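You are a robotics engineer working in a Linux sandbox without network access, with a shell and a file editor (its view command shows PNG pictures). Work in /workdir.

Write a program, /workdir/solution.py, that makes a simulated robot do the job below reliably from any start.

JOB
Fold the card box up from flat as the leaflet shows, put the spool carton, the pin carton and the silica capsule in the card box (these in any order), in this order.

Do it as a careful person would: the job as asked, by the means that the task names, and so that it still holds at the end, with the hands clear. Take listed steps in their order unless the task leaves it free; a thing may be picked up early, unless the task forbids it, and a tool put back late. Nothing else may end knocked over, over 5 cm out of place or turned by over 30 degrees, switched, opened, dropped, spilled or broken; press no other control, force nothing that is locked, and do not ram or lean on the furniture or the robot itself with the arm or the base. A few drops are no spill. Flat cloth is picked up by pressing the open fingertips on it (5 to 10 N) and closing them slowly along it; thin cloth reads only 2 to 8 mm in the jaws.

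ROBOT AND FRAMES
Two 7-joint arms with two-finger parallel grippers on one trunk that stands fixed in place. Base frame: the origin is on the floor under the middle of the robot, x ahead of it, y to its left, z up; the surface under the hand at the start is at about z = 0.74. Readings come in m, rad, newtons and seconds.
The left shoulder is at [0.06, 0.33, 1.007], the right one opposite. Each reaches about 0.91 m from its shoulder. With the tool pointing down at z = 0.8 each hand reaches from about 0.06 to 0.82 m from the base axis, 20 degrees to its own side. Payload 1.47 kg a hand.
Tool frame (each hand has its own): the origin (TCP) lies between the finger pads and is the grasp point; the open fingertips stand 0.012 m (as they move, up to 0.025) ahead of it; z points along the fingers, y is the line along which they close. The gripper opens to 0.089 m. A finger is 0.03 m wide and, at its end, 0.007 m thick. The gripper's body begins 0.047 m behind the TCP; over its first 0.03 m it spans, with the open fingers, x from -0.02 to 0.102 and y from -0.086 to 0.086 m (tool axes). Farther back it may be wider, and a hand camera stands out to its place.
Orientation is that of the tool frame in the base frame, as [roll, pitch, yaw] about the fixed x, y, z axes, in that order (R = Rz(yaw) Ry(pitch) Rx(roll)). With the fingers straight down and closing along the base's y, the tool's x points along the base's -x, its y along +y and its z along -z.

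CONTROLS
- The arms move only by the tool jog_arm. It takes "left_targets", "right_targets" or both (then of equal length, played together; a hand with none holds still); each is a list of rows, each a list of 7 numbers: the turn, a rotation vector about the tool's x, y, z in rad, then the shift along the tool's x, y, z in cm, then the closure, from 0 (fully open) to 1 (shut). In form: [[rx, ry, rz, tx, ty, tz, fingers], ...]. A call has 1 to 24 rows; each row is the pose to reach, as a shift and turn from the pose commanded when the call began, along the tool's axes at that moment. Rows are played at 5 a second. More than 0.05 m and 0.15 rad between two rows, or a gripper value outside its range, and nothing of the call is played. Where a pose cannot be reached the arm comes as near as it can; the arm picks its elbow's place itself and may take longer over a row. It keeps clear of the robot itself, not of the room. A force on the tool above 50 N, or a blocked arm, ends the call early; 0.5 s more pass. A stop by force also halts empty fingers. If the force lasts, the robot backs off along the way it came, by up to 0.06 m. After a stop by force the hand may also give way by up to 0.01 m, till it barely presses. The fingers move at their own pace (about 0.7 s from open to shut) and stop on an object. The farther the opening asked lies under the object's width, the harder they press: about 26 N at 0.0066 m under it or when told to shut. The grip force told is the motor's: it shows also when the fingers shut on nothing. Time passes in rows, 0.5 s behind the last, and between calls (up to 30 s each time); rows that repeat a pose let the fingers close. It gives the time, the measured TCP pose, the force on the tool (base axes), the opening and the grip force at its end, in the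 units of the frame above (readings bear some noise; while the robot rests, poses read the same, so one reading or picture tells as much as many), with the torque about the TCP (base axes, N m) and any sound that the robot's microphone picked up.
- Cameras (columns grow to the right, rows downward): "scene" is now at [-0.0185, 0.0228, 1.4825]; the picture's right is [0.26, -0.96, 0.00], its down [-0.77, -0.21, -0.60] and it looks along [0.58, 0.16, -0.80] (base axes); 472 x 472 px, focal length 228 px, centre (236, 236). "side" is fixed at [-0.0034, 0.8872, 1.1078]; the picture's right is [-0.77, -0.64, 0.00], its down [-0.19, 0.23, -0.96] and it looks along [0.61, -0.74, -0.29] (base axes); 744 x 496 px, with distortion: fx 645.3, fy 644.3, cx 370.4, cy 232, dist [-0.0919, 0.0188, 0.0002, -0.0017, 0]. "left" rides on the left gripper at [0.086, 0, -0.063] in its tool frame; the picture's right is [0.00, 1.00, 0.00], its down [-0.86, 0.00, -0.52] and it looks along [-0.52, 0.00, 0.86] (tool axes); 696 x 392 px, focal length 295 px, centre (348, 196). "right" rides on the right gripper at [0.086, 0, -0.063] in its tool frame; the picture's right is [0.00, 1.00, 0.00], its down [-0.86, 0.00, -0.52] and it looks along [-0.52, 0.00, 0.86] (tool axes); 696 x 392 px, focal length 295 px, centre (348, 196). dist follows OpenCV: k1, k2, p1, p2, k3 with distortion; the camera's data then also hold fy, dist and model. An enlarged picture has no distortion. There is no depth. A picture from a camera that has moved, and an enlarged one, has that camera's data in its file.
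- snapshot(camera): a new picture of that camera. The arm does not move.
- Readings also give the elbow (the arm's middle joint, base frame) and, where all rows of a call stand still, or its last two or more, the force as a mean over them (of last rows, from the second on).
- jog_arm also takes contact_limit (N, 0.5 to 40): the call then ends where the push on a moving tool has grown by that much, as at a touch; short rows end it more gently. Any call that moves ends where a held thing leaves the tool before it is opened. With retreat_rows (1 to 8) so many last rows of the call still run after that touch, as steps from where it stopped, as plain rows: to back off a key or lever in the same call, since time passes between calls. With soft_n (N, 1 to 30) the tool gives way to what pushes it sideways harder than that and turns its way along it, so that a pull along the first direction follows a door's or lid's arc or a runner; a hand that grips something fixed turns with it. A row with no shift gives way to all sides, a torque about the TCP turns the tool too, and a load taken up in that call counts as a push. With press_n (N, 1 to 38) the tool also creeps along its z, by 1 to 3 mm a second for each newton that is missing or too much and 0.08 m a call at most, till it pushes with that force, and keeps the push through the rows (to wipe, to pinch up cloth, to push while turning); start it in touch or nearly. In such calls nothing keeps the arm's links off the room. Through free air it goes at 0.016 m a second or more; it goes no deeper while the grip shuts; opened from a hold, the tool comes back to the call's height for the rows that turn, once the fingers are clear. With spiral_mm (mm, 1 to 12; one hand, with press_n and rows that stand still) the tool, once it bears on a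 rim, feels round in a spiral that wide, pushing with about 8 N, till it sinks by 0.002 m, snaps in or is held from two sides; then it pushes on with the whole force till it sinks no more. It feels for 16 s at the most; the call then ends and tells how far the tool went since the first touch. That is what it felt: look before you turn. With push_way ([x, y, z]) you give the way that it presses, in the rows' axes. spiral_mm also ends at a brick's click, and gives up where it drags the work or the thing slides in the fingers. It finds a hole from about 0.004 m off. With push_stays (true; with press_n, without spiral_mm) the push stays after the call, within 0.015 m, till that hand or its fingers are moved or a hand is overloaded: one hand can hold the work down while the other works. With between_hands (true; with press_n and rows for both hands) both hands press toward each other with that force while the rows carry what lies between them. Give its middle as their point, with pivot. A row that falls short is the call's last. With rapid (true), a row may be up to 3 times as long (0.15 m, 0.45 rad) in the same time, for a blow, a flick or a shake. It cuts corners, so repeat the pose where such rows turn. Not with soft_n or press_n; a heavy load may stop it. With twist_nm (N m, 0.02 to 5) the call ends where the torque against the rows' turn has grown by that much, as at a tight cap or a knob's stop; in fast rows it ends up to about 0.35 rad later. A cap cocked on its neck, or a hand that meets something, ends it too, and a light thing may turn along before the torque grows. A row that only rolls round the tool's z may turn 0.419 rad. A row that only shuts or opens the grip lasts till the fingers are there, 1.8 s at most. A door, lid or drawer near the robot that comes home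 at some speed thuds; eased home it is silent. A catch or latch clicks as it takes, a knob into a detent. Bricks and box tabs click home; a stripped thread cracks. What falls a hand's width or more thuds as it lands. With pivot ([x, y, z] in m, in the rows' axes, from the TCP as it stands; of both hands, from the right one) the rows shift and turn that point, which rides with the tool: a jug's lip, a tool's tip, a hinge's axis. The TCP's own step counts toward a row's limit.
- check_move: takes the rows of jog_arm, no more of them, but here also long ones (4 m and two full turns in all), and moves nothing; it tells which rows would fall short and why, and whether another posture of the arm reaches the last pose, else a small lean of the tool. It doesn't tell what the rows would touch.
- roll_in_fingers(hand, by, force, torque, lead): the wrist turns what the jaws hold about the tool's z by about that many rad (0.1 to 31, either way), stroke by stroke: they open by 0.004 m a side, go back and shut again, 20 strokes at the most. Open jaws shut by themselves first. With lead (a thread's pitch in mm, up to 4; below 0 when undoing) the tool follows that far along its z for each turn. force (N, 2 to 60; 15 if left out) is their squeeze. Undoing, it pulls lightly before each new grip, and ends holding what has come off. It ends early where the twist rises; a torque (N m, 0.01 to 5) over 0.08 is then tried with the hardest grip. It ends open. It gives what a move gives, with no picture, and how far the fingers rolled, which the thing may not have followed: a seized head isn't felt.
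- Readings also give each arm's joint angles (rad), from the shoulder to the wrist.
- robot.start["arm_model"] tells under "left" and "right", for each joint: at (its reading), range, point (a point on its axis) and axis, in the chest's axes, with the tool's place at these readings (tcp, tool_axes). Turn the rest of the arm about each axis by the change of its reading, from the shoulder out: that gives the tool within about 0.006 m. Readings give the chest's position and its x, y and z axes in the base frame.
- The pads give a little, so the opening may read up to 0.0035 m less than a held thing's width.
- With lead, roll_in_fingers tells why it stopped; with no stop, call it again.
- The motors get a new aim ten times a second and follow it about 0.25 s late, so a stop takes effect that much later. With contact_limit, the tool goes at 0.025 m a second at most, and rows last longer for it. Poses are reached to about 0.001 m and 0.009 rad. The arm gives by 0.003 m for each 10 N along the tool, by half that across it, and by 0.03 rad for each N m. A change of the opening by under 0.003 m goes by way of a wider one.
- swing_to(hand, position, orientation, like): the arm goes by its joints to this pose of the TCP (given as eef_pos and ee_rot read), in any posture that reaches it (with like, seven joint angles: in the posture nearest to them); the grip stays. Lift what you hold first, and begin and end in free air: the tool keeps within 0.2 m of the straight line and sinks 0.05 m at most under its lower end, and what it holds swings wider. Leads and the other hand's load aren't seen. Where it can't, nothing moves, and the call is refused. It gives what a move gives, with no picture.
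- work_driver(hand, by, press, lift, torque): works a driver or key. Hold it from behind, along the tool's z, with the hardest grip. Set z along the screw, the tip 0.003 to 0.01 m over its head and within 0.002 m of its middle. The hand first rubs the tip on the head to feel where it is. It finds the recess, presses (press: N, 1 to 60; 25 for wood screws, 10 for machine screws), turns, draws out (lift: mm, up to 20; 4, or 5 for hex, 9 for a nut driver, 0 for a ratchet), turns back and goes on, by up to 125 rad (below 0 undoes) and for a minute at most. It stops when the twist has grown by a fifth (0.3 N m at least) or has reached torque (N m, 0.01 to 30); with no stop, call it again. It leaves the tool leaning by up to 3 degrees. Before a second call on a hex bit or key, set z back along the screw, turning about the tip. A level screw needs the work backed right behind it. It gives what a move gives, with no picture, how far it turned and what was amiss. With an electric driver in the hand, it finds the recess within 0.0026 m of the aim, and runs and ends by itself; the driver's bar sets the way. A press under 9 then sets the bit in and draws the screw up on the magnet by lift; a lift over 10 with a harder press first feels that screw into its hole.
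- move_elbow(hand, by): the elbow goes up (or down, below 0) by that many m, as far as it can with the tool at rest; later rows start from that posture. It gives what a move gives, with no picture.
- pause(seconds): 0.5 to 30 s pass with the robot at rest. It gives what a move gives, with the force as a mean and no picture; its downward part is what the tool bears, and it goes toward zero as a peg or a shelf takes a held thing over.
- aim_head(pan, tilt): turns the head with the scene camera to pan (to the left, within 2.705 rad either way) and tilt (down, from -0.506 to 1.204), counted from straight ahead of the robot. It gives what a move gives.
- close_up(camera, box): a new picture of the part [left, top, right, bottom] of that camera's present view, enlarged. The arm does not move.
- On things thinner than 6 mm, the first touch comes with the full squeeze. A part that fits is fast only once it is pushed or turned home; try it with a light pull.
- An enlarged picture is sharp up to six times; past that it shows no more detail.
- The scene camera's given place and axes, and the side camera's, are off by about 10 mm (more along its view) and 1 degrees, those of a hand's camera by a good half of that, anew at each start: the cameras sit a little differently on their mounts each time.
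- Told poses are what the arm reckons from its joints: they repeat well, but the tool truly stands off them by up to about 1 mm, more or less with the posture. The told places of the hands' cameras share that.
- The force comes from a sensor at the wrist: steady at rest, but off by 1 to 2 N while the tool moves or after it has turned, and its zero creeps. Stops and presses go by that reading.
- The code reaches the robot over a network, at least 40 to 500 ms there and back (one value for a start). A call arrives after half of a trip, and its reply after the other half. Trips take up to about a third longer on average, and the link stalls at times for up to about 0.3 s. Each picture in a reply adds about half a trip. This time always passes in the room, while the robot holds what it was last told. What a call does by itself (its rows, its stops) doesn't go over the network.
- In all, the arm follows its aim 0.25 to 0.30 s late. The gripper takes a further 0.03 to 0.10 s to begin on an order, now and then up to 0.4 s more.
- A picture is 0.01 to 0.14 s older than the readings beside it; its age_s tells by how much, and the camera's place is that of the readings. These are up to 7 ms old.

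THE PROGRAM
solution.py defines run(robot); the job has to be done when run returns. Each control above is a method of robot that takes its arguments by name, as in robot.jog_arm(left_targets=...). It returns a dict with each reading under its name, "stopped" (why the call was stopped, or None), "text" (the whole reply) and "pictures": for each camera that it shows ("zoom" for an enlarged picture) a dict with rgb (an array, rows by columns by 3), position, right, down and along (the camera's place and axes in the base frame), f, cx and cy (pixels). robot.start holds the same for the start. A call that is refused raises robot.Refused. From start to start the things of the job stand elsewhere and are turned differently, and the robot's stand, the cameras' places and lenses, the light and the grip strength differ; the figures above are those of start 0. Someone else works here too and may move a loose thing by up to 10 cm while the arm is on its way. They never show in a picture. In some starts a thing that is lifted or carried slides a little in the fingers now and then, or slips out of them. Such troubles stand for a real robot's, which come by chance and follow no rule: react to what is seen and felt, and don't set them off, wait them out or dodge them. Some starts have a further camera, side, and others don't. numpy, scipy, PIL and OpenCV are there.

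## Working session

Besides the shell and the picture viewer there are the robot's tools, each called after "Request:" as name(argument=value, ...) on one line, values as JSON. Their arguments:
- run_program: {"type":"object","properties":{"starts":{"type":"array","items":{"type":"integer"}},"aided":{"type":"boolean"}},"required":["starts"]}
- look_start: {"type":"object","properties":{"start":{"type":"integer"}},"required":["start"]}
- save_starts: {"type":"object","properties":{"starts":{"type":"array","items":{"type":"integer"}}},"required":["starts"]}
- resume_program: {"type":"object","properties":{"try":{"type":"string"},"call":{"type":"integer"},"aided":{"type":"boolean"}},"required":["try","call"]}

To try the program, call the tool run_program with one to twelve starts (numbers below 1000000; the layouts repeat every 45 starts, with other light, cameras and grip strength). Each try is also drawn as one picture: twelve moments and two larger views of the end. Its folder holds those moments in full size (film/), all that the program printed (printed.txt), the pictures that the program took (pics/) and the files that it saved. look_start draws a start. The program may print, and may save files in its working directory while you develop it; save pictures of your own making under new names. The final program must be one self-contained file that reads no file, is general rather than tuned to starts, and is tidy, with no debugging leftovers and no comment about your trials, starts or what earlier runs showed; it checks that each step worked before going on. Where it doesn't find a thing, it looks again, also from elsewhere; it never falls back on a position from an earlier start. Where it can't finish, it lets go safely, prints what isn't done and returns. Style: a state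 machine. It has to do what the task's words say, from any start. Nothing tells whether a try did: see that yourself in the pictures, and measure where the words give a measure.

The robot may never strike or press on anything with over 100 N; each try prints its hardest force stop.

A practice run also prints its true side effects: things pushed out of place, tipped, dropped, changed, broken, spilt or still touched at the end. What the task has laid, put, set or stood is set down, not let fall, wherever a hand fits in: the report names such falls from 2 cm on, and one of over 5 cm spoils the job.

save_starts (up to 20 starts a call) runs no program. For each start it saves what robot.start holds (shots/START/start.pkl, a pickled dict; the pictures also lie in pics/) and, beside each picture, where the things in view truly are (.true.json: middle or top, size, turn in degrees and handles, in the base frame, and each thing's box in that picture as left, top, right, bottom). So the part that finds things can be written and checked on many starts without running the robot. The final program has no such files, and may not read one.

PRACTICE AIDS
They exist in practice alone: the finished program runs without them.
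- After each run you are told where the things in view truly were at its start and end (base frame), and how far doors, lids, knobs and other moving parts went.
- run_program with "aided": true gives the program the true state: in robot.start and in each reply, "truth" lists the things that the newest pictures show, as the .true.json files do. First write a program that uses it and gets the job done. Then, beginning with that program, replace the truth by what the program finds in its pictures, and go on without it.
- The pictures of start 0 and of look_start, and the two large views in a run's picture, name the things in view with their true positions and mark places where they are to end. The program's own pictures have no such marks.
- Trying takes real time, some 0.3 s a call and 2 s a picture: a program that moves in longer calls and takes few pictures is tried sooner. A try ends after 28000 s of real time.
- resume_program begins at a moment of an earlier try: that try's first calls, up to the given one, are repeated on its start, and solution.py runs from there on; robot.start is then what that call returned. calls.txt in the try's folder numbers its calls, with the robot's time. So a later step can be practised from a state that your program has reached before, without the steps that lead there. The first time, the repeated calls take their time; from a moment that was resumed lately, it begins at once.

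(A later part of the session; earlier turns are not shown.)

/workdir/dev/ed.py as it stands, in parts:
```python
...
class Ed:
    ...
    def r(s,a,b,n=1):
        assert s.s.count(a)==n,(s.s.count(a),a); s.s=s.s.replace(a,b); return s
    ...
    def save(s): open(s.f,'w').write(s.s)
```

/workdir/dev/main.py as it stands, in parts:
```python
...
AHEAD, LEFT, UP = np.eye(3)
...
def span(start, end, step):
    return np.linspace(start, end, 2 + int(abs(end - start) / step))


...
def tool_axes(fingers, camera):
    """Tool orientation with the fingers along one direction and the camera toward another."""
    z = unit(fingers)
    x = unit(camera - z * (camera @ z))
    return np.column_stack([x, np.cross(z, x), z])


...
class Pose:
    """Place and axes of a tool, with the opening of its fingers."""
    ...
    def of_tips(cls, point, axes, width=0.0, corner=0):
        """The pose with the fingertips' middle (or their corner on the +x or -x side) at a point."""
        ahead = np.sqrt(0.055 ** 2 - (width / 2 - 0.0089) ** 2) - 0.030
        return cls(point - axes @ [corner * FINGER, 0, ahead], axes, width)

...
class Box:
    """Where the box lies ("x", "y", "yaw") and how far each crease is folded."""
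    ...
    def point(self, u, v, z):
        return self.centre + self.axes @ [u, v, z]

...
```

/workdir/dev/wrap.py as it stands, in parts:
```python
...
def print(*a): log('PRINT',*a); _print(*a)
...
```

```bash
cd /workdir && sed -n 520,960p dev/main.py
```

```text
    return moved(fit.x), np.sqrt(np.mean(fit.fun ** 2))


def find_item(name, view, table, height=0.0, slack=0.012):
    """The item in a view, taken to lie flat at this height over the table, or None.

    A capsule that stands on its cap shows only white, so it is looked for only where the table was free.
    """
    for upturned in (False, True) if name == CAPSULE and table else (False,):
        fits = [fit_item(Item(name, middle, rotation(UP, yaw) @ rotation(AHEAD, 180 * upturned)), [(view, extents)])
                for middle, extents in patches(name, view, height, upturned)
                for yaw in (0, 60, 120) if not upturned or table.free(middle)]
        if item := min(fits + [(None, 0.001 if upturned else slack)], key=lambda fit: fit[1])[0]:
            return item
    return None


def find_tumbled(name, views):
    """The item in several views, however it lies, or None."""
    seen = [(view, *found[0]) for view in views if (found := patches(name, view))]
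    if len(seen) < 2:
        return None
    views, middles, extents = zip(*seen)

    def demerit(fit):
        bare = [(view.table | (view.card > 0.8))[view.silhouette([fit[0].solid()]) > 0] for view in views]
        return fit[1] + 0.003 * np.concatenate([*bare, [True]]).mean()

    fits = [fit_item(Item(name, np.mean(middles, axis=0), rotation(UP, yaw) @ rotation(LEFT, pitch)),
                     list(zip(views, extents)), flat=False) for yaw in (0, 60, 120) for pitch in (0, -70, 70)]
    item, miss = min(fits, key=demerit)
    return item.shifted(UP * max(0, TABLE_Z + item.height / 2 - item.middle[2])) if miss < 0.007 else None


def front_edge(views):
    """How far ahead the table begins, as seen from above it; None if no view shows that."""
    xs = np.arange(0.15, 0.65, 0.001)
    lines = np.stack(np.broadcast_arrays(xs, np.arange(-0.3, 0.4, 0.01)[:, None], TABLE_Z), axis=-1)
    found = []
    for view in views:
        pixels = view.project(lines)
        for table, other in zip(sample(view.table, pixels), sample(~view.table & (view.card < 0.5), pixels)):
            first = np.argmin(np.cumsum(table - other))
            if (15 < first < len(xs) - 15 and other[first - 15:first - 2].mean() > 0.9
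                    and table[first + 3:first + 15].mean() > 0.9 and xs[first] < view.place[0]):
                found.append(xs[first])
    return np.median(found) if len(found) >= 10 else None


class Table:
    """The table's front and right edges, and the room between the things that stay on it."""

    CELL = 0.005
    GRID = np.stack(np.broadcast_arrays(np.arange(0.2, 1.1, CELL)[:, None], np.arange(-0.75, 0.75, CELL), TABLE_Z),
                    axis=-1)

    def __init__(self, front, view, solids):
        pixels = view.project(self.GRID)
        bare = sample(view.table, pixels) > 0.5
        x, y = self.GRID[..., 0], self.GRID[..., 1]
        self.front = front
        self.right = y[0, np.argmax(bare.sum(axis=0) * self.CELL > 0.2)]
        loose = sample(cv2.dilate(view.silhouette(solids), disc(4)), pixels) > 0
        taken = (~bare & ~loose & (x > front + 0.02) & (y > self.right + 0.02)).astype(np.uint8)
        taken = cv2.morphologyEx(taken, cv2.MORPH_OPEN, disc(2))
        self.rooms = self.CELL * (cv2.distanceTransform(1 - taken, cv2.DIST_L2, 5)
                                  - cv2.distanceTransform(taken, cv2.DIST_L2, 5))

    def room(self, points):
        """Level distance from the nearest thing that stays; below 0 over such a thing."""
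        cells = np.round((points - self.GRID[0, 0])[..., :2] / self.CELL).astype(int)
        cells = np.clip(cells, 0, np.array(self.rooms.shape) - 1)
        return self.rooms[cells[..., 0], cells[..., 1]]

    def free(self, point):
        return point[0] > self.front and point[1] > self.right and self.room(point) > 0.015


# ---------------------------------------------------------------- the arms

class Arm:
    """The joints of one arm, to choose a posture with the elbow up and the wrist unflipped."""

    def __init__(self, model, chest):
        self.zero, self.limits = np.array(model["at"]), np.array(model["range"])
        self.points, self.axes = np.array(model["point"]), np.array([unit(axis) for axis in model["axis"]])
        self.tcp = np.array(model["tcp"])
        self.tool = Rotation.from_matrix(np.array(model["tool_axes"]).T).as_matrix()
        self.chest = np.array(chest)
        self.shoulder = self.chest + self.points[1]

    def forward(self, angles):
        """The tool's pose and its Jacobian."""
        turns = Rotation.from_rotvec(self.axes * (angles - self.zero)[:, None]).as_matrix()
        turned, origin, points, axes = np.eye(3), self.chest, [], []
        for turn, point, axis in zip(turns, self.points, self.axes):
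            points.append(origin + turned @ point)
            axes.append(turned @ axis)
            origin, turned = origin + turned @ (point - turn @ point), turned @ turn
        pose = Pose(origin + turned @ self.tcp, turned @ self.tool, 0)
        return pose, np.hstack([np.cross(axes, pose.place - points), 0.3 * np.array(axes)]).T

    def posture(self, goal):
        options = []
        for roll in (-2.0, 0.0, 2.0):
            angles = np.array([0.5, 0, 0, 2.0, 0, 1.0, roll])
            for step in range(50):
                pose, jacobian = self.forward(angles)
                miss = np.concatenate([goal.place - pose.place, 0.3 * pose.axes @ pose.turn_to(goal)])
                inverse = jacobian.T @ np.linalg.inv(jacobian @ jacobian.T + 1e-4 * np.eye(6))
                change = inverse @ miss - (np.eye(7) - inverse @ jacobian)[:, 2] * 0.3 * angles[2] * (step < 40)
                angles = np.clip(angles + change * 0.3 / max(0.3, np.abs(change).max()), *self.limits.T)
            options.append((200 * np.linalg.norm(miss) + abs(angles[2]) + abs(angles[4]), angles.tolist()))
        return min(options)[1]


class Hands:
    """Moves the two tools through poses given in the base frame."""

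    def __init__(self, robot):
        self.robot, self.reply = robot, robot.start
        self.arms = {hand: Arm(robot.start["arm_model"][hand], robot.start["chest position"]) for hand in SIDE}
        self.aim = {hand: self.measured(hand) for hand in SIDE}
        self.holding = dict.fromkeys(SIDE)
        self.clicks = 0

    def note(self, reply):
        self.reply = reply
        self.clicks += sum(line.count("click") for line in reply["text"].splitlines() if line.startswith("heard"))

    def measured(self, hand):
        axes = Rotation.from_euler("xyz", self.reply[hand + "_ee_rot"]).as_matrix()
        return Pose(self.reply[hand + "_eef_pos"], axes, self.reply[hand + "_grip_width"])

    def fingers(self):
        return [finger for hand in SIDE for finger in self.measured(hand).fingers()]

    def reach(self, hand, points):
        """Level offset of points from this hand's shoulder."""
        return (points - self.arms[hand].shoulder) * [1, 1, 0]

    def overreach(self, hand, pose):
        """The level shift by which a pose takes the wrist too far out."""
        offset = self.reach(hand, pose.place - 0.27 * pose.axes[:, 2])
        return unit(offset) * max(0, np.linalg.norm(offset) - REACH)

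    def rows(self, paths, step):
        """Cuts the paths into rows that are short enough, as {hand: pose} each."""
        rows, last = [], self.aim
        for index in range(max(map(len, paths.values()))):
            goal = {hand: path[min(index, len(path) - 1)] for hand, path in paths.items()}
            count = 1 + int(max(max(np.linalg.norm(pose.place - last[hand].place) / step,
                                    np.linalg.norm(last[hand].turn_to(pose)) / 0.14) for hand, pose in goal.items()))
            rows += [{hand: last[hand].toward(pose, (i + 1) / count) for hand, pose in goal.items()}
                     for i in range(count)]
            last = goal
        return rows

    def go(self, paths, step=0.03, **manner):
        """Plays {hand: poses}. Tells whether a touch ended it; any other stop is a setback."""
        while rows := self.rows(paths, step):
            played, targets = rows[:24], {}
            for hand in paths:
                base = self.aim[hand]
                targets[hand + "_targets"] = [
                    np.concatenate([base.turn_to(row[hand]), (row[hand].place - base.place) @ base.axes * 100,
                                    [np.clip(1 - row[hand].width / OPEN, 0, 1)]]).tolist() for row in played]
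            self.note(self.robot.jog_arm(**targets, **manner))
            stopped, text = self.reply["stopped"], self.reply["text"]
            short = "out of reach" in text
            ended = re.search(r"stopped in row (\d+)", text)
            done = min(int(ended.group(1)), len(played)) if ended else len(played)
            for hand, pose in played[done - 1].items():
                unsure = stopped or short or "press_n" in manner
                self.aim[hand] = self.measured(hand).opened(pose.width) if unsure else pose
            self.check_holds()
            if stopped and "as much as was asked" in text:
                return True
            if short or (stopped and "left the tool" not in text):
                raise Setback(f"an arm was held up ({stopped or 'out of reach'})")
            paths = {hand: [row[hand] for row in rows[max(done, 1):]] for hand in paths}
        return False

    def check_holds(self):
        for hand, width in self.holding.items():
            if width and self.measured(hand).width < width / 2:
                self.holding[hand] = None
                raise Setback(f"the {hand} hand lost what it held")

    def wait(self, seconds):
        self.note(self.robot.pause(seconds=seconds))

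    def press(self, hand, force):
        """Bears down with this force and stays so. The aim also moves inward, as the loaded arm gives outward."""
        level_at_start = self.aim[hand].place[2]
        give = 0.0005 * (UP + 0.62 * unit(self.reach(hand, self.aim[hand].place)))
        for _ in range(6):
            felt = np.array(self.reply[hand + "_wrist_force"])
            if felt[2] > force - 3:
                return
            change = 0.0002 * felt * [1, 1, 0] - give * (force - felt[2])
            self.go({hand: [self.aim[hand].shifted(change)] * 2}, step=0.002)
            if self.measured(hand).place[2] < level_at_start - 0.008:
                break
        raise Setback(f"the {hand} hand found nothing firm to press on")

    def grip(self, hand, width, slack):
        """Shuts the fingers and checks that they hold something of this width."""
        self.go({hand: [self.aim[hand].opened(0)] * 4})
        held = self.measured(hand).width
        if abs(held - width) > slack:
            raise Setback(f"the {hand} hand shut to {held * 1000:.0f} mm instead of {width * 1000:.0f} mm")
        self.holding[hand] = held

    def release(self, hand, width):
        self.holding[hand] = None
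        self.go({hand: [self.aim[hand].opened(width)] * 3})

    def rise(self, hand):
        """Takes the tool up, clear of the work, and inward if the arm is nearly stretched."""
        pose = self.aim[hand]
        missing = TABLE_Z + CLEAR - pose.place[2]
        if missing > 0.005:
            self.go({hand: [pose.shifted(UP * missing - self.overreach(hand, pose))]})

    def rest_pose(self, hand):
        return Pose([0.33, SIDE[hand] * 0.52, TABLE_Z + 0.24], tool_axes(-UP, AHEAD), self.aim[hand].width)

    def swing(self, hand, pose, bound_for=None):
        """Goes by the joints to a pose in free air, in the posture that suits where it is bound for next."""
        def direct(goal, like):
            self.note(self.robot.swing_to(hand=hand, position=goal.place.tolist(), like=self.arms[hand].posture(like),
                                          orientation=Rotation.from_matrix(goal.axes).as_euler("xyz").tolist()))
            stopped = self.reply["stopped"]
            self.aim[hand] = (self.measured(hand) if stopped else goal).opened(self.aim[hand].width)
            if stopped:
                raise Setback(f"the {hand} arm was held up ({stopped})")

        self.rise(hand)
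        try:
            direct(pose, bound_for or pose)
        except self.robot.Refused:
            between = Pose([0.45, SIDE[hand] * 0.33, TABLE_Z + 0.3], tool_axes(-UP, AHEAD), 0)
            direct(between, between)
            direct(pose, bound_for or pose)

    def rest(self, *hands):
        """Takes hands aside, out of the way and out of the head camera's view of the table."""
        for hand in hands:
            if np.linalg.norm(self.aim[hand].place - self.rest_pose(hand).place) > 0.01:
                self.swing(hand, self.rest_pose(hand))


# ---------------------------------------------------------------- finger poses for the folds

def wall_finger(box, angle, radius=0.05, behind=0.002):
    """The right hand's fingertip behind the front wall when that is folded to this angle.

    Where it has to bear down, it also draws toward the crease, so that the blank is not shoved away.
    """
    forward = np.interp(angle, [20, 90], [0.55, 0.15]) - 7 * (radius - 0.05)
    drawn = np.interp(angle, [125, 155], [0, 0.005])
    v = -WALL - radius * cos(angle) - behind * sin(angle) + np.interp(angle, [0, 50], [0, 0.003]) - drawn
    z = CARD / 2 + radius * sin(angle) - behind * cos(angle) - drawn
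    return Pose.of_tips(box.point(-0.015 - drawn, v, z), tool_axes(forward * box.v + 0.45 * box.u - UP, box.v), corner=1)


def ear_finger(box, end, wall, angle, height=0.016):
    """The fingers behind an ear when that is folded to this angle."""
    out, inward = end * box.u, -wall * box.v
    along, behind = out * cos(angle) + inward * sin(angle), out * sin(angle) - inward * cos(angle)
    hinge = box.point(end * EAR, wall * (WALL + 0.003), height)
    return Pose.of_tips(hinge + 0.04 * along + 0.016 * behind, tool_axes(-0.1 * out - 0.1 * box.v - UP, box.v))


def flap_finger(box, end, angle, radius=0.112):
    """The fingertips under an end flap that stands at this angle."""
    out = end * box.u
    along, below = out * cos(angle) + UP * sin(angle), out * sin(angle) - UP * cos(angle)
    return Pose.of_tips(box.point(end * OUTER, 0, CARD / 2) + radius * along + 0.005 * below,
                        tool_axes(-out - UP, box.v))


def straddle(box, end, u, z, width, lean):
    """Open fingers over an end wall, leaning outward, with the inner fingertip at (u, z)."""
    middle = box.point(end * (u + width / 2 * cos(lean)), 0, z - width / 2 * sin(lean))
    return Pose.of_tips(middle, tool_axes(-UP * cos(lean) - end * box.u * sin(lean), box.v), width)


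def roll_fingers(box, end, angle):
    """One finger backs the outer wall; the other bears on the inner wall, which points up at 90 and down at 270.

    Toward the end that finger rises against the other, so that the tabs ride over the floor to their slots.
    """
    radius, top = np.interp(angle, [180, 240], [0.042, 0.052]), min(angle, 180)
    u = OUTER + (INNER - TOP) * cos(top) + radius * cos(angle) + CARD / 2 * sin(angle)
    z = RIM - CARD / 2 + (INNER - TOP) * sin(top) + radius * sin(angle) - CARD / 2 * cos(angle)
    z = max(z, np.interp(angle, [245, 270], [0.018, 0.022]))
    lean = np.interp(angle, [160, 180, 220, 245, 270], [45, 40, 12, -8, -1])
    backed = (OUTER + 0.002 - u) / cos(lean) + (RIM - z) * max(0, -sin(lean))
    return straddle(box, end, u, z, min(0.075, backed + np.interp(angle, [130, 175], [0.04, 0])), lean)


# ---------------------------------------------------------------- the job

class Job:
    """The state machine. Each state does one piece of work, checks it and names the next state."""

    TRIES = {"survey": 4, "make_room": 16, "slide": 10, "fold_wall": 7, "turn_box": 7, "fold_ear": 10,
             "raise_end": 7, "roll_end": 7, "pack": 24, "check": 4}

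    def __init__(self, robot):
        self.robot, self.hands = robot, Hands(robot)
        self.tries = Counter()
        self.cameras = self.overview = self.box = self.spot = self.table = None
        self.items = {}
        self.holder = self.held_wall = self.picked_at = None
        self.walls_up = self.ears_in = 0
        self.raised, self.locked, self.packed = set(), set(), set()

    def run(self):
        state, trouble = "survey", None
        while state != "done":
            self.tries[state] += 1
            if self.tries[state] > self.TRIES[state]:
                break
            try:
                state = getattr(self, state)()
            except (Setback, self.robot.Refused) as setback:
                trouble = setback
                print(f"{state}: {setback}")
                self.withdraw()
        self.withdraw()
        if state == "done":
            print("The box is folded and holds the spool carton, the pin carton and the silica capsule.")
        else:
            undone = ["folding the box"] * (len(self.locked) < 2)
            undone += [f"putting the {name} in" for name in ITEMS if name not in self.packed]
            print(f"Gave up at '{state}' (last trouble: {trouble}). Not done: {', '.join(undone) or 'the last check'}.")

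    def withdraw(self):
        """Puts back what is carried, lets go and takes both hands aside; the steadying hand goes last."""
        hands = self.hands
        for hand in ("left", "right") if self.holder == "right" else ("right", "left"):
            try:
                if (hands.holding[hand] or 0) > 0.02:
                    self.carry(hand, self.picked_at, RIM + 0.015)
                    self.set_down(hand, self.picked_at)
            except (Setback, self.robot.Refused) as setback:
                print(f"putting back: {setback}")
            try:
                width = hands.measured(hand).width
                if hands.holding[hand] or hand == self.holder or width > hands.aim[hand].width + 0.002:
                    hands.release(hand, min(OPEN, width + 0.016))
                hands.rest(hand)
            except (Setback, self.robot.Refused) as setback:
                print(f"withdrawing: {setback}")
        self.holder = None

    # ------------------------------------------------------------ looking

    def view(self, camera):
        reply = self.robot.snapshot(camera=camera)
        return View(self.cameras[camera], reply["pictures"][camera], self.hands.fingers())

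    def close_view(self, point, radius):
        """An enlarged picture from the head camera round a point."""
        middle, half = self.overview.project(point), radius * self.overview.scale(point)
        corner = np.clip(middle - half, 0, np.array(self.overview.card.shape[::-1]) - 2 * half)
        reply = self.robot.close_up(camera="scene", box=[int(edge) for edge in (*corner, *(corner + 2 * half))])
        return View(self.cameras["scene"], reply["pictures"]["zoom"], self.hands.fingers())

    def view_from_above(self, hand, point, heading=0.0, height=0.2):
        """Takes a hand's camera over a point, as far as the arm reaches with ease, and gives its view."""
        place = point * [1, 1, 0] + UP * (TABLE_Z + height)
        offset = self.hands.reach(hand, place)
        place += unit(offset) * np.clip(np.linalg.norm(offset), 0.3, 0.66) - offset
        self.hands.swing(hand, Pose(place, tool_axes(-UP, level(heading)), 0))
        return self.view(hand)

    def observe(self, *views, unsure=(), otherwise=None):
        """Finds the box anew in these views and one from the head.

        Unsure creases may stand at any angle. If that doesn't fit, the search starts from the
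        angles in otherwise and takes no crease for granted.
        """
        views = [*views, self.close_view(self.box.point(0, 0, 0.03), 0.33)]

        def fitted(start, creases):
            box = search_box(start, views, creases)
            box = fit_box(box, views, {name: 8 if name in creases else 4 if abs(box[name]) > 10 else 0.5
                                       for name in CREASES})
            return max(misfit(box, view) for view in views), box

        shut = {crease: 90 for hand in self.locked for crease in end_creases(SIDE[hand])}
        fits = [fitted(self.box.but(shut), unsure)]
        if fits[0][0] > 6e-4:
            fits.append(fitted(self.box.but(otherwise or {}), [name for name in CREASES if name[0] != "top"]))
        area, box = fits[-1] if fits[-1][0] < 0.8 * fits[0][0] else fits[0]
        if area > 25e-4 or max(card_area(box, view) for view in views) < 60e-4:
            raise Setback("the box does not look as it should")
        for name in self.packed:
            self.items[name] = self.items[name].carried(self.box.pose(), box.pose())
        self.box = box.facing_robot()
        return self.box

    def find(self, name):
        """Finds an item from the head, and failing that from above with either hand."""
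        places = [(self.items[name].middle, 0.2)] if name in self.items else []
        side = np.sign(ITEMS[name]["place"]) or -1
        places += [(np.array([0.58, y * side, TABLE_Z]), 0.38) for y in (0.3, -0.3)]
        for place, radius in places:
            if item := find_item(name, self.close_view(place, radius), self.table):
                self.items[name] = item
                return item
        self.let_go()
        for place in [self.box.centre] + [np.array([x, y * side, TABLE_Z]) for y in (0.3, -0.3) for x in (0.45, 0.65)]:
            hand = "left" if place[1] > 0 else "right"
            self.hands.rest(OTHER[hand])
            if item := find_item(name, self.view_from_above(hand, place, height=0.28), self.table):
                self.items[name] = item
                return item
        raise Setback(f"the {name} is not to be seen")

    def inspect(self, item):
        """Takes a hand over an item and looks closely, from three sides if it doesn't lie flat. Gives hand and item."""
        name, hand = item.name, "left" if item.middle[1] > 0.06 else "right"
        self.hands.rest(OTHER[hand])
        self.approach(hand, self.best_grasp(hand, item)[0], 0.12)
        view = self.view(hand)
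        item = find_item(name, view, self.table, CARD * (self.outside_walls(item.middle) < 0), slack=0.0025)
        if item is None and (seen := patches(name, view)):
            place = seen[0][0]
            heading = bearing(self.hands.reach(hand, place))
            item = find_tumbled(name, [self.view_from_above(hand, place, heading + turn) for turn in (-80, 0, 80)])
        if item is None:
            raise Setback(f"the {name} is not to be made out under the hand")
        self.items[name] = item
        return hand, item

    def survey(self):
```

```bash
cd /workdir && sed -n 960,1500p dev/main.py
```

```text
    def survey(self):
        """Finds the blank, corrects the cameras' places by its known outline, and maps the table."""
        self.hands.rest("right", "left")
        self.robot.aim_head(pan=(0.0, 0.3, -0.3, 0.0)[self.tries["survey"] - 1], tilt=0.92)
        self.cameras = {"scene": Camera(0.02, 0.015), "left": Camera(0.012, 0.008), "right": Camera(0.012, 0.008)}
        self.overview = self.view("scene")
        box = find_blank(self.overview)
        if box is None:
            raise Setback("the flat box is not to be seen")
        views = [self.close_view(box.centre, 0.33)]
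        for hand, side in SIDE.items():
            stations = ((-90, 0, -0.05), (0, 0.03, -0.08), (0, 0.05, 0.17), (90, -0.1, 0.05))
            views += [self.view_from_above(hand, box.centre + [x, y * side, 0], heading * side, 0.25)
                      for heading, x, y in stations]
            self.hands.rest(hand)
        self.box = fit_box(box, views, {}, list(self.cameras.values())).facing_robot()
        front = front_edge(views[1:])
        if front is None or max(misfit(self.box, view) for view in views) > 12e-4:
            raise Setback("the views of the flat box and the table do not agree")
        solids = self.box.folded("solid") + [self.find(name).solid() for name in ITEMS]
        self.hands.rest(*SIDE)
        self.table = Table(front, self.view("scene"), solids)
        self.spot = self.choose_spot()
        return "make_room"

    # ------------------------------------------------------------ room to work

    def work_distance(self, spot, points):
        """How far points lie from all that the blank and the fingers sweep over when it is folded at a spot."""
        local = spot.local(points)
        distances = [beyond(local, 0.39, 0.025), beyond(local, 0.18, 0.135), beyond(local, 0.245, 0.07)]
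        if self.walls_up < 2:
            distances.append(np.linalg.norm(local[..., :2], axis=-1) - 0.255)
        if self.walls_up == 0:
            for part in np.linspace(0.1, 1.1, 11):
                local = self.box.toward(spot, part).local(points)
                distances += [beyond(local, 0.245, 0.07), beyond(local, EAR_TIP, WALL_EDGE)]
        return np.min(distances, axis=0)

    def in_the_way(self, spot):
        return [name for name, item in self.items.items() if self.work_distance(spot, item.solid()).min() < 0.015]

    def choose_spot(self):
        """The place to fold at: a long wall overhangs the table, both arms reach and little has to be moved."""
        def cost(spot):
            swept = Table.GRID[self.work_distance(spot, Table.GRID) <= 0]
            cramped = max(0, 0.03 - self.table.room(swept).min()) + max(0, self.table.right + 0.4 - spot["y"])
            return 30 * cramped + len(self.in_the_way(spot)) + 4 * abs(spot["y"] - 0.04)

        x = self.table.front + WALL + 0.026
        return min((Box({"x": x, "y": y, "yaw": 0.0})
                    for y in span(np.interp(x, [0.35, 0.5], [0, -0.04]), np.interp(x, [0.35, 0.5], [0.04, 0.12]), 0.01)),
                   key=cost)

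    def at_spot(self, ease=1.0):
        slacks = {"x": 0.006, "y": 0.012, "yaw": 3}
        return all(abs(self.box[key] - self.spot[key]) < ease * slack for key, slack in slacks.items())

    def parking_place(self, hand, item):
        """The nearest place for an item that is out of the way, well on the table and in reach."""
        grid, radius = Table.GRID, item.length / 2
        reach = np.linalg.norm(self.hands.reach(hand, grid), axis=-1)
        nearest, farthest = (0.48, REACH - 0.04) if item.slope() > 15 else (0.32, REACH + 0.01)
        margins = [self.work_distance(self.spot, grid) - radius - 0.025, self.table.room(grid) - radius - 0.04,
                   grid[..., 0] - self.table.front - radius - 0.03, grid[..., 1] - self.table.right - radius - 0.02,
                   self.outside_walls(grid) - radius - 0.04, reach - nearest, farthest - reach]
        margins += [other.distance(grid) - radius - 0.035 for other in self.items.values() if other.name != item.name]
        margin = np.min(margins, axis=0)
        merit = 20 * np.minimum(margin, 0.02) - np.linalg.norm(grid - item.middle, axis=-1) - (margin < 0)
        best = np.unravel_index(np.argmax(merit), merit.shape)
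        if margin[best] < -0.01:
            raise Setback(f"there is no room to put the {item.name} aside")
        return grid[best]

    def make_room(self):
        """Puts aside an item that lies in the way of the folding, or goes on with that if none does."""
        self.let_go()
        self.hands.rest(*SIDE)
        self.observe()
        for name in ITEMS:
            self.find(name)
        names = self.in_the_way(self.spot)
        if not names:
            return ("slide", "turn_box", "fold_ear")[self.walls_up]
        hand, item = self.inspect(self.items[names[-1]])
        self.put_aside(hand, *self.pick(hand, item))
        return "make_room"

    def put_aside(self, hand, item, held):
        """Lays an item, which this hand holds in this pose, on a free part of the table.

        The tool leans, as far as its camera allows, to bring a sloping carton level.
        """
        uphill = item.axes[:, 0] * item.axes[2, 0] @ held.axes[:, 0] > 0 and item.slope() < 70
        lean = -min(item.slope(), 25) if uphill else min(item.slope(), 65)
        laid = held.turned(item.middle, held.axes[:, 1], lean)
        way = self.parking_place(hand, item) - item.carried(held, laid).foot()
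        obstacles = self.obstacles(item.name)
        goal = min((laid.turned(item.middle, UP, turn).shifted(way) for turn in range(0, 360, 15)),
                   key=lambda pose: self.awkwardness(hand, pose.opened(item.width + 0.028), obstacles))
        self.carry(hand, goal, 0.042 if self.walls_up == 0 else RIM + 0.015)
        self.items[item.name] = item.carried(held, goal)
        self.set_down(hand, goal)

    # ------------------------------------------------------------ handling the items

    def outside_walls(self, points):
        """How far points lie outside the walls of the folded box; below 0 within them."""
        return beyond(self.box.local(points), EAR, WALL)

    def obstacles(self, name):
        """Points on those edges of the box and of the other items that stand up from the table."""
        points = np.concatenate([np.concatenate(self.box.folded("edge"))[:, :2].reshape(-1, 3)]
                                + [other.solid() for other in self.items.values() if other.name != name])
        return points[points[:, 2] > TABLE_Z + 0.01]

    def awkwardness(self, hand, pose, obstacles):
        """A cost for a pose: little room for the camera and the fingers, an arm near its limits, a low camera."""
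        camera = pose.place + pose.axes @ [0.1, 0, -0.063]
        sides = np.array([pose.place + pose.axes @ [x, y, 0.01] for x in (-FINGER, FINGER) for y in (-0.045, 0.045)])
        clearance = pose.clearance(obstacles)
        tight = (max(0, 0.02 - self.table.room(camera) - 0.3 * (camera[2] - TABLE_Z))
                 + max(0, 0.03 - self.table.room(sides).min()) + max(0, 0.012 - clearance)
                 + np.linalg.norm(self.hands.overreach(hand, pose)))
        twist = abs(wrap(bearing(pose.axes[:, 0]) - bearing(self.hands.reach(hand, pose.place))))
        askew = abs(pose.axes[2, 1]) + max(0, -pose.axes[2, 0])
        return 100 * tight + 10 * (clearance < 0.002) + twist / 180 + 20 * (twist > 165) + 10 * askew

    def best_grasp(self, hand, item):
        """The best pose of the open fingers round an item, and its cost.

        They lean outward at the end of the reach; where room is short, they open less and go less deep.
        """
        offset, obstacles = self.hands.reach(hand, item.middle), self.obstacles(item.name)
        lean = rotation(np.cross(offset, UP), np.clip((np.linalg.norm(offset) - REACH) / 0.004, 0, 40))
        shifts = {part * (item.length - item.width) for part in (0, -0.2, 0.2, -0.4, 0.4, -0.55, 0.55)}
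        options = []
        for closing, shift, (gap, rise) in product(item.across(), shifts, GRASPS):
            fingers = closing * closing[2] - UP
            axes = lean @ tool_axes(fingers, np.cross(closing, fingers))
            tips = item.middle + shift * item.axes[:, 0] + rise * UP + 0.011 * axes[:, 2]
            pose = Pose.of_tips(tips, axes, item.width).opened(item.width + gap)
            if tips[2] > TABLE_Z + 0.01:
                options.append((pose, self.awkwardness(hand, pose, obstacles) + 30 * (abs(shift) - gap) + 200 * rise))
        return min(options, key=lambda option: option[1])

    def approach(self, hand, pose, distance):
        """Brings the tool to this distance behind a pose."""
        hands, back = self.hands, -pose.axes[:, 2]
        now, over = hands.aim[hand], pose.shifted(0.14 * back)
        if np.linalg.norm(now.place - over.place) > 0.035 or np.linalg.norm(now.turn_to(over)) > 0.5:
            hands.swing(hand, over)
        hands.go({hand: [pose.shifted(0.12 * back), pose.shifted(distance * back)]})

    def pick(self, hand, item):
        """Comes down on an item, looking again on the way, and grips it.

        Gives the item and the tool's pose, both as they are once the fingers are turned to close level.
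        """
        hands, name, flat = self.hands, item.name, item.lies_flat()
        grasp = self.best_grasp(hand, item)[0]
        if grasp.clearance(self.obstacles(name)) < 0.002:
            self.draw_clear(hand, item)
            raise Setback(f"the {name} had to be drawn clear first")
        self.approach(hand, grasp, 0.035 if flat else 0.08)
        view = self.view(hand)
        expected = view.silhouette([item.coloured()]) > 0
        if view.table[expected].sum() > 0.2 * expected.sum():
            raise Setback(f"the {name} lies elsewhere now")
        if hands.go({hand: [grasp]}, step=0.006, contact_limit=6):
            raise Setback(f"a finger met something beside the {name}")
        closing, gap = grasp.axes[:, 1], grasp.width - item.width
        hands.go({hand: [grasp.opened(item.width + gap * part) for part in (0.65, 0.35, 0.15, 0)]})
        hands.grip(hand, item.width, 0.005 + 0.025 * abs(closing[2]) if flat else 0.012)
        self.picked_at = grasp.opened(0)
        held = self.picked_at.turned(item.middle, np.cross(UP, closing), np.degrees(np.arcsin(closing[2])))
        return item if flat else item.carried(grasp, held), held

    def draw_clear(self, hand, item):
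        """Draws an item with the shut fingertips to where the fingers can get round it.

        A carton is drawn by its leading edge, so that it rolls over instead of dragging the box along.
        """
        hands, obstacles = self.hands, self.obstacles(item.name)
        lead, lengths = (0, (0.018, 0.04)) if item.name == CAPSULE else (0.015, (item.width,))

        def cost(way):
            scraping = sum(max(0, -item.shifted(way * part).distance(obstacles).min()) for part in (0.3, 0.6, 1))
            return 1000 * scraping + self.best_grasp(hand, item.shifted(way))[1]

        way = min((length * level(bearing(side)) for length in lengths for side in item.across()), key=cost)
        tips = item.middle + UP * item.height / 2 + lead * unit(way)
        top = min((Pose.of_tips(tips, tool_axes(-UP, side * np.cross(UP, way))) for side in (-1, 1)),
                  key=lambda pose: self.awkwardness(hand, pose, obstacles))
        self.approach(hand, top, 0.05)
        if hands.go({hand: [top.raised(-0.008)]}, step=0.004, contact_limit=3):
            hands.go({hand: [hands.aim[hand]] * 3 + [hands.aim[hand].shifted(1.25 * way)]}, step=0.0025, press_n=5)
        hands.rise(hand)

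    def carry(self, hand, goal, height):
        """Carries what is held to this height over a goal, turning the wrist the way that it can turn."""
        hands = self.hands
        start = hands.aim[hand]
        end = goal.raised(height + max(0, self.picked_at.place[2] - goal.place[2]))
        start = start.raised(end.place[2] - start.place[2])
        (from_arm, from_tool), (to_arm, to_tool) = (
            (bearing(hands.reach(hand, pose.place)), bearing(pose.axes[:, 0])) for pose in (start, end))
        turn = to_arm + wrap(to_tool - to_arm) - from_arm - wrap(from_tool - from_arm)
        path = [start.turned(start.place, UP, turn * part).shifted((end.place - start.place) * part)
                for part in np.linspace(0, 1, 4)]
        hands.go({hand: path + [end]}, step=0.025)

    def set_down(self, hand, goal):
        """Lowers what is held till it stands, and only then lets go."""
        hands = self.hands
        touched = hands.go({hand: [goal.raised(-0.012)]}, step=0.003, contact_limit=3)
        if not touched or hands.aim[hand].place[2] > goal.place[2] + 0.022:
            raise Setback("what the hand holds did not come to stand where it should")
        hands.release(hand, hands.measured(hand).width + 0.014)
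        hands.rise(hand)

    # ------------------------------------------------------------ folding

    def slide(self):
        """Draws the flat blank toward the spot with a fingertip of each hand."""
        hands, box = self.hands, self.observe()
        if self.at_spot():
            return "fold_wall"
        length = max(np.linalg.norm(box.point(u, 0, 0) - self.spot.point(u, 0, 0)) for u in (-0.14, 0.14))
        way = [box.toward(self.spot, part) for part in np.linspace(0, min(1.05 + 0.004 / length, 0.2 / length), 5)]

        def stroke(hand):
            points = np.array([moved.point(SIDE[hand] * 0.14, 0, CARD) for moved in way])
            offsets = hands.reach(hand, points)
            lean = 22 if np.linalg.norm(offsets, axis=1).max() > 0.58 else -12
            out = unit(offsets.mean(axis=0))
            axes = tool_axes(out * sin(lean) - UP * cos(lean), AHEAD)
            return [Pose.of_tips(point, axes, corner=-np.sign(lean)) for point in points]

        strokes = {hand: stroke(hand) for hand in SIDE}
        for hand, path in strokes.items():
            if np.linalg.norm(path[0].place - hands.aim[hand].place) > 0.15:
                hands.swing(hand, path[0].raised(CLEAR - 0.02))
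        hands.go({hand: [path[0].raised(0.025)] * 3 for hand, path in strokes.items()})
        if np.linalg.norm(self.observe().centre - box.centre) > 0.015:
            return "make_room"
        hands.go({hand: path[:1] for hand, path in strokes.items()}, step=0.008)
        hands.go({hand: path[:1] * 3 + path for hand, path in strokes.items()}, step=0.007, press_n=7)
        self.box = box.toward(way[-1], 0.8)
        hands.go({hand: [hands.aim[hand].raised(0.03)] for hand in SIDE})
        hands.aim = {hand: hands.measured(hand).opened(0) for hand in SIDE}
        return "slide"

    def fold_wall(self):
        """The left hand pins the floor; the right one folds the front wall so far over that it springs back upright."""
        hands, wall = self.hands, ("wall", FRONT)
        hands.rest("right")
        box = self.observe(self.view_from_above("left", self.box.centre + 0.02 * AHEAD), unsure=[wall])
        if box[wall] < 30 and not self.at_spot(ease=1.6):
            return "make_room"
        pin = Pose.of_tips(box.point(0.025, 0.012, CARD), tool_axes(-UP - 0.4 * box.u, box.u), corner=1)
        hands.swing("left", pin.raised(CLEAR - 0.02))
        if box[wall] < 30:
            way_in = [wall_finger(box, 0, radius, 0.03) for radius in (0.078, 0.058)]
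            way_in += [wall_finger(box, 0, 0.05, behind) for behind in span(0.03, 0.002, 0.004)]
            way_in += [wall_finger(box, angle) for angle in (5, 10, 15)]
        else:
            way_in = [wall_finger(box, 20, 0.085)]
        hands.swing("right", way_in[0].raised(0.13), way_in[0])
        hands.go({"left": [pin.raised(0.1)] * 3 + [pin.raised(0.012), pin, pin], "right": [way_in[0].raised(0.07)]})
        hands.press("left", 26)
        over = 156 if box[wall] < 78 else 163
        hands.go({"right": way_in + [wall_finger(box, angle) for angle in (*span(20, 130, 10), *span(134, over, 4))]})
        hands.wait(7)
        hands.go({"right": [wall_finger(box, angle) for angle in span(over, 65, 15)]})
        hands.rest("right")
        ears = [("ear", end, FRONT) for end in SIDE.values()]
        self.box = box.but({wall: 90, **dict.fromkeys(ears, -32)})
        box = self.observe(self.view_from_above("left", box.centre + 0.02 * AHEAD), unsure=[wall, *ears])
        if box[wall] < 86:
            return "fold_wall"
        self.walls_up += 1
        return "make_room"

    def grip_wall(self, hand, wall, u):
        """Takes a long wall between the fingers, u from its middle, and holds it just short of upright."""
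        hands = self.hands

        def pose(box):
            up_the_wall = UP * cos(2) + wall * box.v * sin(2)
            return Pose(box.point(u, wall * WALL, 0) + 0.05 * up_the_wall,
                        tool_axes(-up_the_wall, SIDE[hand] * box.u), 0.045)

        hands.swing(hand, pose(self.box).raised(CLEAR - 0.05))
        hands.go({hand: [pose(self.box).raised(0.09)] * 2})
        grip = pose(self.observe(self.view(hand)))
        if np.linalg.norm(grip.raised(0.09).place - hands.aim[hand].place) > 0.02:
            raise Setback("the box lies elsewhere now")
        self.holder, self.held_wall = hand, wall
        hands.go({hand: [grip.raised(0.05), grip] + [grip.opened(width) for width in (0.03, 0.018, 0.01, 0.005)]},
                 step=0.02)
        hands.grip(hand, CARD, 0.0015)

    def let_go(self):
        if self.holder:
            hand, self.holder = self.holder, None
            self.hands.release(hand, 0.03)
            self.hands.rise(hand)

    def turn_box(self):
        """Takes the blank by its upright wall and turns it round, so that the other long wall overhangs."""
        self.hands.rest(*SIDE)
        hands, box = self.hands, self.observe()
        wall = max((FRONT, BACK), key=lambda wall: box["wall", wall])
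        if wall == BACK and self.at_spot():
            return "fold_wall"
        self.grip_wall("left", wall, 0)
        box, start = self.box, hands.aim["left"]
        turn = -box["yaw"] - 180 * (wall == FRONT)
        path = [start.turned(box.centre, UP, turn * part).shifted((self.spot.centre - box.centre) * part)
                for part in np.linspace(0, 1, 2 + int(abs(turn) / 7.5))]
        try:
            hands.go({"left": [pose.raised(0.007) for pose in path] + path[-1:] * 2})
        finally:
            now = hands.aim["left"]
            turned = now.axes @ start.axes.T
            x, y, _ = now.place + turned @ (box.centre - start.place)
            self.box = box.but({"x": x, "y": y, "yaw": bearing(turned @ box.v)}).facing_robot()
        self.let_go()
        return "turn_box"

    def steady_for(self, hand, wall=None):
        """Has the other hand hold a long wall, and gives the box as this hand then sees it.

        Unless a wall is named, it is one that sags outward, since that lifts its ears into the inner wall's way.
        """
        if wall is None:
            wall = min((FRONT, BACK), key=lambda wall: self.box["wall", wall] - 3 * (wall == self.held_wall))
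        if (self.holder, self.held_wall) != (OTHER[hand], wall):
            self.let_go()
            self.hands.rest(hand)
            self.grip_wall(OTHER[hand], wall, -0.06 * SIDE[hand])
        return self.look_at_end(hand)

    def look_at_end(self, hand, **doubts):
        view = self.view_from_above(hand, self.box.point(SIDE[hand] * 0.125, 0.01, 0), height=CLEAR)
        return self.observe(view, **doubts)

    def fold_ear(self):
        """Sweeps an ear well into the box, so that it springs back square, while the other hand holds its wall."""
        order = [("right", FRONT), ("right", BACK), ("left", BACK), ("left", FRONT)]
        if self.ears_in == len(order):
            return "raise_end"
        hand, wall = order[self.ears_in]
        hands, end, box = self.hands, SIDE[hand], self.steady_for(hand, wall)
        ear = ("ear", end, wall)
        sweep = [ear_finger(box, end, wall, angle) for angle in span(min(box[ear], 0) - 28, 146, 12)]
        back = [ear_finger(box, end, wall, angle) for angle in span(146, 60, 15)]
        hands.go({hand: [sweep[0].raised(0.075)] * 3 + sweep[:1]})
        if hands.go({hand: sweep}, contact_limit=14):
            hands.go({hand: [hands.aim[hand].shifted(0.01 * end * box.u)]})
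            raise Setback("an ear is caught")
        hands.wait(4)
        hands.go({hand: back + [back[-1].raised(0.075)]})
        self.box = box.but({ear: 88})
        if self.look_at_end(hand, unsure=[ear])[ear] >= 76:
            self.ears_in += 1
        return "fold_ear"

    def raise_end(self):
        """Tips the box a little, so that a finger gets under an end flap, and folds the outer wall up."""
        hand = next((hand for hand in ("left", "right") if hand not in self.raised), None)
        if hand is None:
            return "roll_end"
        hands, end, box = self.hands, SIDE[hand], self.steady_for(hand)
        if box["outer", end] < 30:
            held, outside = hands.aim[self.holder], flap_finger(box, end, 4, 0.15)
            tipped = [held.turned(box.point(-end * 0.2, 0, 0), end * box.v, angle) for angle in (0, 5, 2.5)]
            hands.swing(hand, outside.raised(CLEAR - 0.02))
            hands.go({hand: [outside.raised(0.02), outside, flap_finger(box, end, 5, 0.115)], self.holder: tipped[:2]})
            hands.go({hand: [flap_finger(box, end, angle) for angle in span(12, 100, 8)],
                      self.holder: tipped[1:] + [held]})
            hands.wait(3)
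            hands.go({hand: [flap_finger(box, end, angle) for angle in span(100, 40, 12)]
                      + [flap_finger(box, end, 35, 0.16)]})
            self.box = box.but({("outer", end): 48})
            box = self.look_at_end(hand, unsure=[("outer", end)])
        if box["outer", end] >= 30:
            self.raised.add(hand)
        return "raise_end"

    def roll_end(self):
        """Rolls an inner wall over the ears, squeezes it home and presses its tabs into their slots."""
        hand = next((hand for hand in ("right", "left") if hand not in self.locked), None)
        if hand is None:
            return "pack"
        hands, end, box = self.hands, SIDE[hand], self.steady_for(hand)
        sprung = dict(zip(end_creases(end), (52, 50, 50)))
        hooked = box["outer", end] >= 80
        if hooked:
            path = [roll_fingers(box, end, angle) for angle in span(200, 270, 5)]
        elif box["top", end] + box["inner", end] < 45:
            path = [flap_finger(box, end, 22, 0.16)] + [flap_finger(box, end, angle) for angle in span(22, 100, 8)]
            path += [roll_fingers(box, end, angle) for angle in span(110, 270, 5)]
        else:
            path = [flap_finger(box, end, 15, 0.1)] + [flap_finger(box, end, angle, 0.055) for angle in span(30, 88, 8)]
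            path += [straddle(box, end, 0.103, 0.085, 0.04, 75), straddle(box, end, 0.08, 0.088, 0.062, 60)]
            path += [roll_fingers(box, end, angle) for angle in span(175, 270, 5)]
        hands.swing(hand, path[0].raised(0.11))
        self.box = box.but(sprung)
        hands.go({hand: [path[0].raised(0.09)] * 2 + path}, step=0.015)
        hands.grip(hand, 3 * CARD, 0.003)
        self.box = box.but(dict.fromkeys(end_creases(end), 90))
        hands.release(hand, 0.0075)
        hands.go({hand: [hands.aim[hand].raised(-0.007)] * 2}, step=0.002)
        hands.go({hand: [hands.aim[hand].raised(0.002).opened(0.012)] * 2})
        hands.release(hand, 0.03)
        box = self.look_at_end(hand, otherwise=sprung)
        if box["outer", end] < 80:
            return "roll_end"
        top = Pose.of_tips(box.point(end * EAR, 0, RIM), tool_axes(0.05 * end * box.u - UP, end * box.u))
        hands.go({hand: [top.raised(0.04)] * 2 + [top.raised(0.01), top.raised(0.002)]})
        hands.press(hand, 23)
        hands.wait(2)
        flush = hands.measured(hand).place[2] < top.place[2] - 0.001
        if self.look_at_end(hand, otherwise=sprung)["outer", end] >= 80 and (hands.clicks or (hooked and flush)):
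            self.locked.add(hand)
        hands.clicks = 0
        return "roll_end"

    # ------------------------------------------------------------ packing

    def inside(self, item):
        return item is not None and self.outside_walls(item.solid()).max() < 0.004

    def place_in_box(self, hand, item, held):
        """The pose that sets a held item on a free part of the box's floor, as near to its own place as may be."""
        box, obstacles, own = self.box, self.obstacles(item.name), ITEMS[item.name]["place"]
        options = []
        for turned, u, v in product((False, True), own + np.arange(-26, 27) * 0.005, np.arange(-4, 5) * 0.01):
            if abs(u) < 0.08:
                turn = box["yaw"] - SIDE[hand] * 90 * turned - bearing(held.axes[:, 0])
                goal = held.turned(item.middle, UP, turn).shifted(box.point(u, v, CARD) - item.foot())
                room = min(goal.opened(item.width + 0.014).clearance(obstacles),
                           item.carried(held, goal).distance(obstacles).min())
                unusual = np.hypot(u - own, v) + 0.1 * (turned != (item.name == CAPSULE))
                options.append((goal, 100 * max(0, 0.003 - room) + unusual))
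        return min(options, key=lambda option: option[1])[0]

    def pack(self):
        """Sets an item down on the floor of the box.

        One that has slipped in is taken up and set down anew, unless the fingers don't get round it there.
        """
        names = [name for name in ITEMS if name not in self.packed]
        if not names:
            return "check"
        self.let_go()
        self.hands.rest(*SIDE)
        self.observe()
        hand, item = self.inspect(min(map(self.find, names), key=lambda item: self.tries[item.name] // 6))
        self.tries[item.name] += self.outside_walls(item.middle) < 0
        if not self.inside(item) or self.tries[item.name] <= 4:
            item, held = self.pick(hand, item)
            if item.slope() > 15:
                self.put_aside(hand, item, held)
                return "pack"
            self.carry(hand, self.place_in_box(hand, item, held), RIM + 0.015)
            self.observe(self.view(hand))
            goal = self.place_in_box(hand, item, held)
            self.hands.go({hand: [goal.raised(RIM + 0.01)]})
            self.set_down(hand, goal)
            item = find_item(item.name, self.view(hand), self.table, CARD)
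        if self.inside(item):
            self.items[item.name] = item
            self.packed.add(item.name)
        return "pack"

    def check(self):
        """Looks into the box: both ends must still be shut, and all three items inside."""
        self.hands.rest("left")
        view = self.view_from_above("right", self.box.point(0, -0.02, 0), height=CLEAR)
        box = self.observe(view)
        self.locked = {hand for hand, end in SIDE.items() if box["outer", end] >= 80}
        self.packed = {name for name in ITEMS if self.inside(find_item(name, view, self.table, CARD))
                       or self.inside(self.inspect(self.find(name))[1])}
        if len(self.locked) < 2:
            return "roll_end"
        return "done" if len(self.packed) == len(ITEMS) else "pack"


def run(robot):
    Job(robot).run()
```

```bash
cd /workdir && cp dev/main.py dev/main_v5.py && cat dev/ed.py && cat b.sh && python3 - <<'E'
import re
s=open('dev/main.py').read()
s=s.replace("else (0.015, (item.width,))","else (0.01, (item.width,))").replace("step=0.0025, press_n=5)","step=0.0025, press_n=6)")
open('dev/main.py','w').write(s)
for i,l in enumerate(s.splitlines(),1):
    if len(l)>120: print(i,len(l),l)
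E
cat dev/job.py
```

```text
import sys
class Ed:
    def __init__(s,f='/workdir/dev/main.py'): s.f=f; s.s=open(f).read()
    def r(s,a,b,n=1):
        assert s.s.count(a)==n,(s.s.count(a),a); s.s=s.s.replace(a,b); return s
    def between(s,a,b,new):
        assert s.s.count(a)==1,(s.s.count(a),a); i=s.s.index(a); j=s.s.index(b,i+1); s.s=s.s[:i]+new+s.s[j:]; return s
    def save(s): open(s.f,'w').write(s.s)
#!/bin/bash
# b.sh [RUN CALL [extra.py]] : dev build (optionally resuming the state entered at CALL);  b.sh final : plain copy
cd /workdir
if [ "$1" = final ]; then cp dev/main.py solution.py; exit; fi
python3 - "$1" "$2" > /tmp/res.py <<'P'
import sys,pickle,zlib,base64,glob
r=None
if sys.argv[1] and sys.argv[1]!='-':
    f=open(glob.glob(f'runs/{sys.argv[1]}*')[0]+'/states.pkl','rb')
    while True:
        x=pickle.load(f)
        if x[0]==int(sys.argv[2]): r=base64.b64encode(zlib.compress(pickle.dumps(x))).decode(); break
print('RESUME =',repr(r))
P
cat dev/main.py /tmp/res.py dev/wrap.py $3 > solution.py; python3 -m py_compile solution.py
784 121     return Pose.of_tips(box.point(-0.015 - drawn, v, z), tool_axes(forward * box.v + 0.45 * box.u - UP, box.v), corner=1)
1011 121                     for y in span(np.interp(x, [0.35, 0.5], [0, -0.04]), np.interp(x, [0.35, 0.5], [0.04, 0.12]), 0.01)),
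"""offline Job from states.pkl"""
import sys,pickle,glob,numpy as np
sys.path.insert(0,'/workdir/dev')
import main as M
_CL={c.__name__:c for c in(M.Box,M.Item,M.Table,M.Camera,M.Pose,M.View)}
def dec(o):
    if type(o) is tuple and len(o)==3 and isinstance(o[0],str) and o[0]=='OBJ':
        x=object.__new__(_CL[o[1]]); x.__dict__.update(dec(o[2])); return x
    if type(o) is dict: return {k:dec(v) for k,v in o.items()}
    return o
def states(run):
    f=open(glob.glob(f'/workdir/runs/{run}')[0]+'/states.pkl','rb')
    while True:
        try: yield pickle.load(f)
        except EOFError: return
def job(run,sel):
    x=next(x for x in states(run) if sel in x[:2]); d=dec(x[2])
    j=object.__new__(M.Job); j.__dict__.update(d['job']); h=j.hands=object.__new__(M.Hands); h.__dict__.update(d['hands'])
    h.arms={k:M.Arm(d['model']['arm_model'][k],d['model']['chest position']) for k in M.SIDE}; return j
```

```bash
cd /workdir && python3 - <<'E'
import sys; sys.path.insert(0,'dev')
from ed import Ed
Ed().r('''    return Pose.of_tips(box.point(-0.015 - drawn, v, z), tool_axes(forward * box.v + 0.45 * box.u - UP, box.v), corner=1)
''','''    axes = tool_axes(forward * box.v + 0.45 * box.u - UP, box.v)
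    return Pose.of_tips(box.point(-0.015 - drawn, v, z), axes, corner=1)
''').r('''        return min((Box({"x": x, "y": y, "yaw": 0.0})
                    for y in span(np.interp(x, [0.35, 0.5], [0, -0.04]), np.interp(x, [0.35, 0.5], [0.04, 0.12]), 0.01)),
                   key=cost)
''','''        rightmost, leftmost = (np.interp(x, [0.35, 0.5], ys) for ys in ([0, -0.04], [0.04, 0.12]))
        return min((Box({"x": x, "y": y, "yaw": 0.0}) for y in span(rightmost, leftmost, 0.01)), key=cost)
''').save()
E
ls -lt dev | head -50; grep -l parking_place dev/*.py
```

```text
total 3408
-rw-r--r-- 1 agent agent   73342 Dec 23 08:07 main.py
-rw-r--r-- 1 agent agent   73326 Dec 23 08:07 main_v5.py
-rw-r--r-- 1 agent agent    6875 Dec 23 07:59 wrap.py
-rw-r--r-- 1 agent agent    1838 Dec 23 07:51 x_roll.py
-rw-r--r-- 1 agent agent    1879 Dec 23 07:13 x_drop.py
-rw-r--r-- 1 agent agent     876 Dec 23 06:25 t_bare.py
-rwxr-xr-x 1 agent agent     344 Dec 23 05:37 lg2.sh
-rw-r--r-- 1 agent agent     925 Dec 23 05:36 t_white.py
-rw-r--r-- 1 agent agent  412313 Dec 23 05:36 m.png
-rw-r--r-- 1 agent agent     913 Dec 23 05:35 job.py
drwxr-xr-x 2 agent agent    4096 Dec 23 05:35 __pycache__
-rw-r--r-- 1 agent agent   70444 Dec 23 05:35 main_v5a.py
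-rw-r--r-- 1 agent agent  540860 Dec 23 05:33 m1.png
-rw-r--r-- 1 agent agent    1766 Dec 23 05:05 vw.py
-rw-r--r-- 1 agent agent     716 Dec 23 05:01 im.py
-rw-r--r-- 1 agent agent   63391 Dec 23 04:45 main_v4a.py
-rwxr-xr-x 1 agent agent     213 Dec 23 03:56 mv.sh
-rw-r--r-- 1 agent agent      61 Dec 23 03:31 x3.py
-rwxr-xr-x 1 agent agent     626 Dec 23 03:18 lg.sh
-rw-r--r-- 1 agent agent    1522 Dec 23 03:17 x2.py
-rw-r--r-- 1 agent agent    1899 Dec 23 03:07 x1.py
-rw-r--r-- 1 agent agent     384 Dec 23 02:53 ed.py
-rw-r--r-- 1 agent agent    1896 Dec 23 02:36 col.py
-rw-r--r-- 1 agent agent     774 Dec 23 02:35 k2.py
-rw-r--r-- 1 agent agent     693 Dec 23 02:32 r.py
-rw-r--r-- 1 agent agent    6276 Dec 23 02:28 e3.py
-rw-r--r-- 1 agent agent    6292 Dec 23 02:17 e2.py
-rw-r--r-- 1 agent agent    1181 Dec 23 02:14 e1.py
-rw-r--r-- 1 agent agent    7555 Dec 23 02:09 lib.py
-rw-r--r-- 1 agent agent     520 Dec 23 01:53 k.py
-rw-r--r-- 1 agent agent     845 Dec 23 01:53 top.py
-rw-r--r-- 1 agent agent    1718 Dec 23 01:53 rect.py
-rw-r--r-- 1 agent agent 2109874 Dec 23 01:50 m2.png
-rw-r--r-- 1 agent agent     797 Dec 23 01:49 mont.py
-rw-r--r-- 1 agent agent     785 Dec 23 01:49 summ.py
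dev/main.py
dev/main_v4a.py
dev/main_v5.py
dev/main_v5a.py
```

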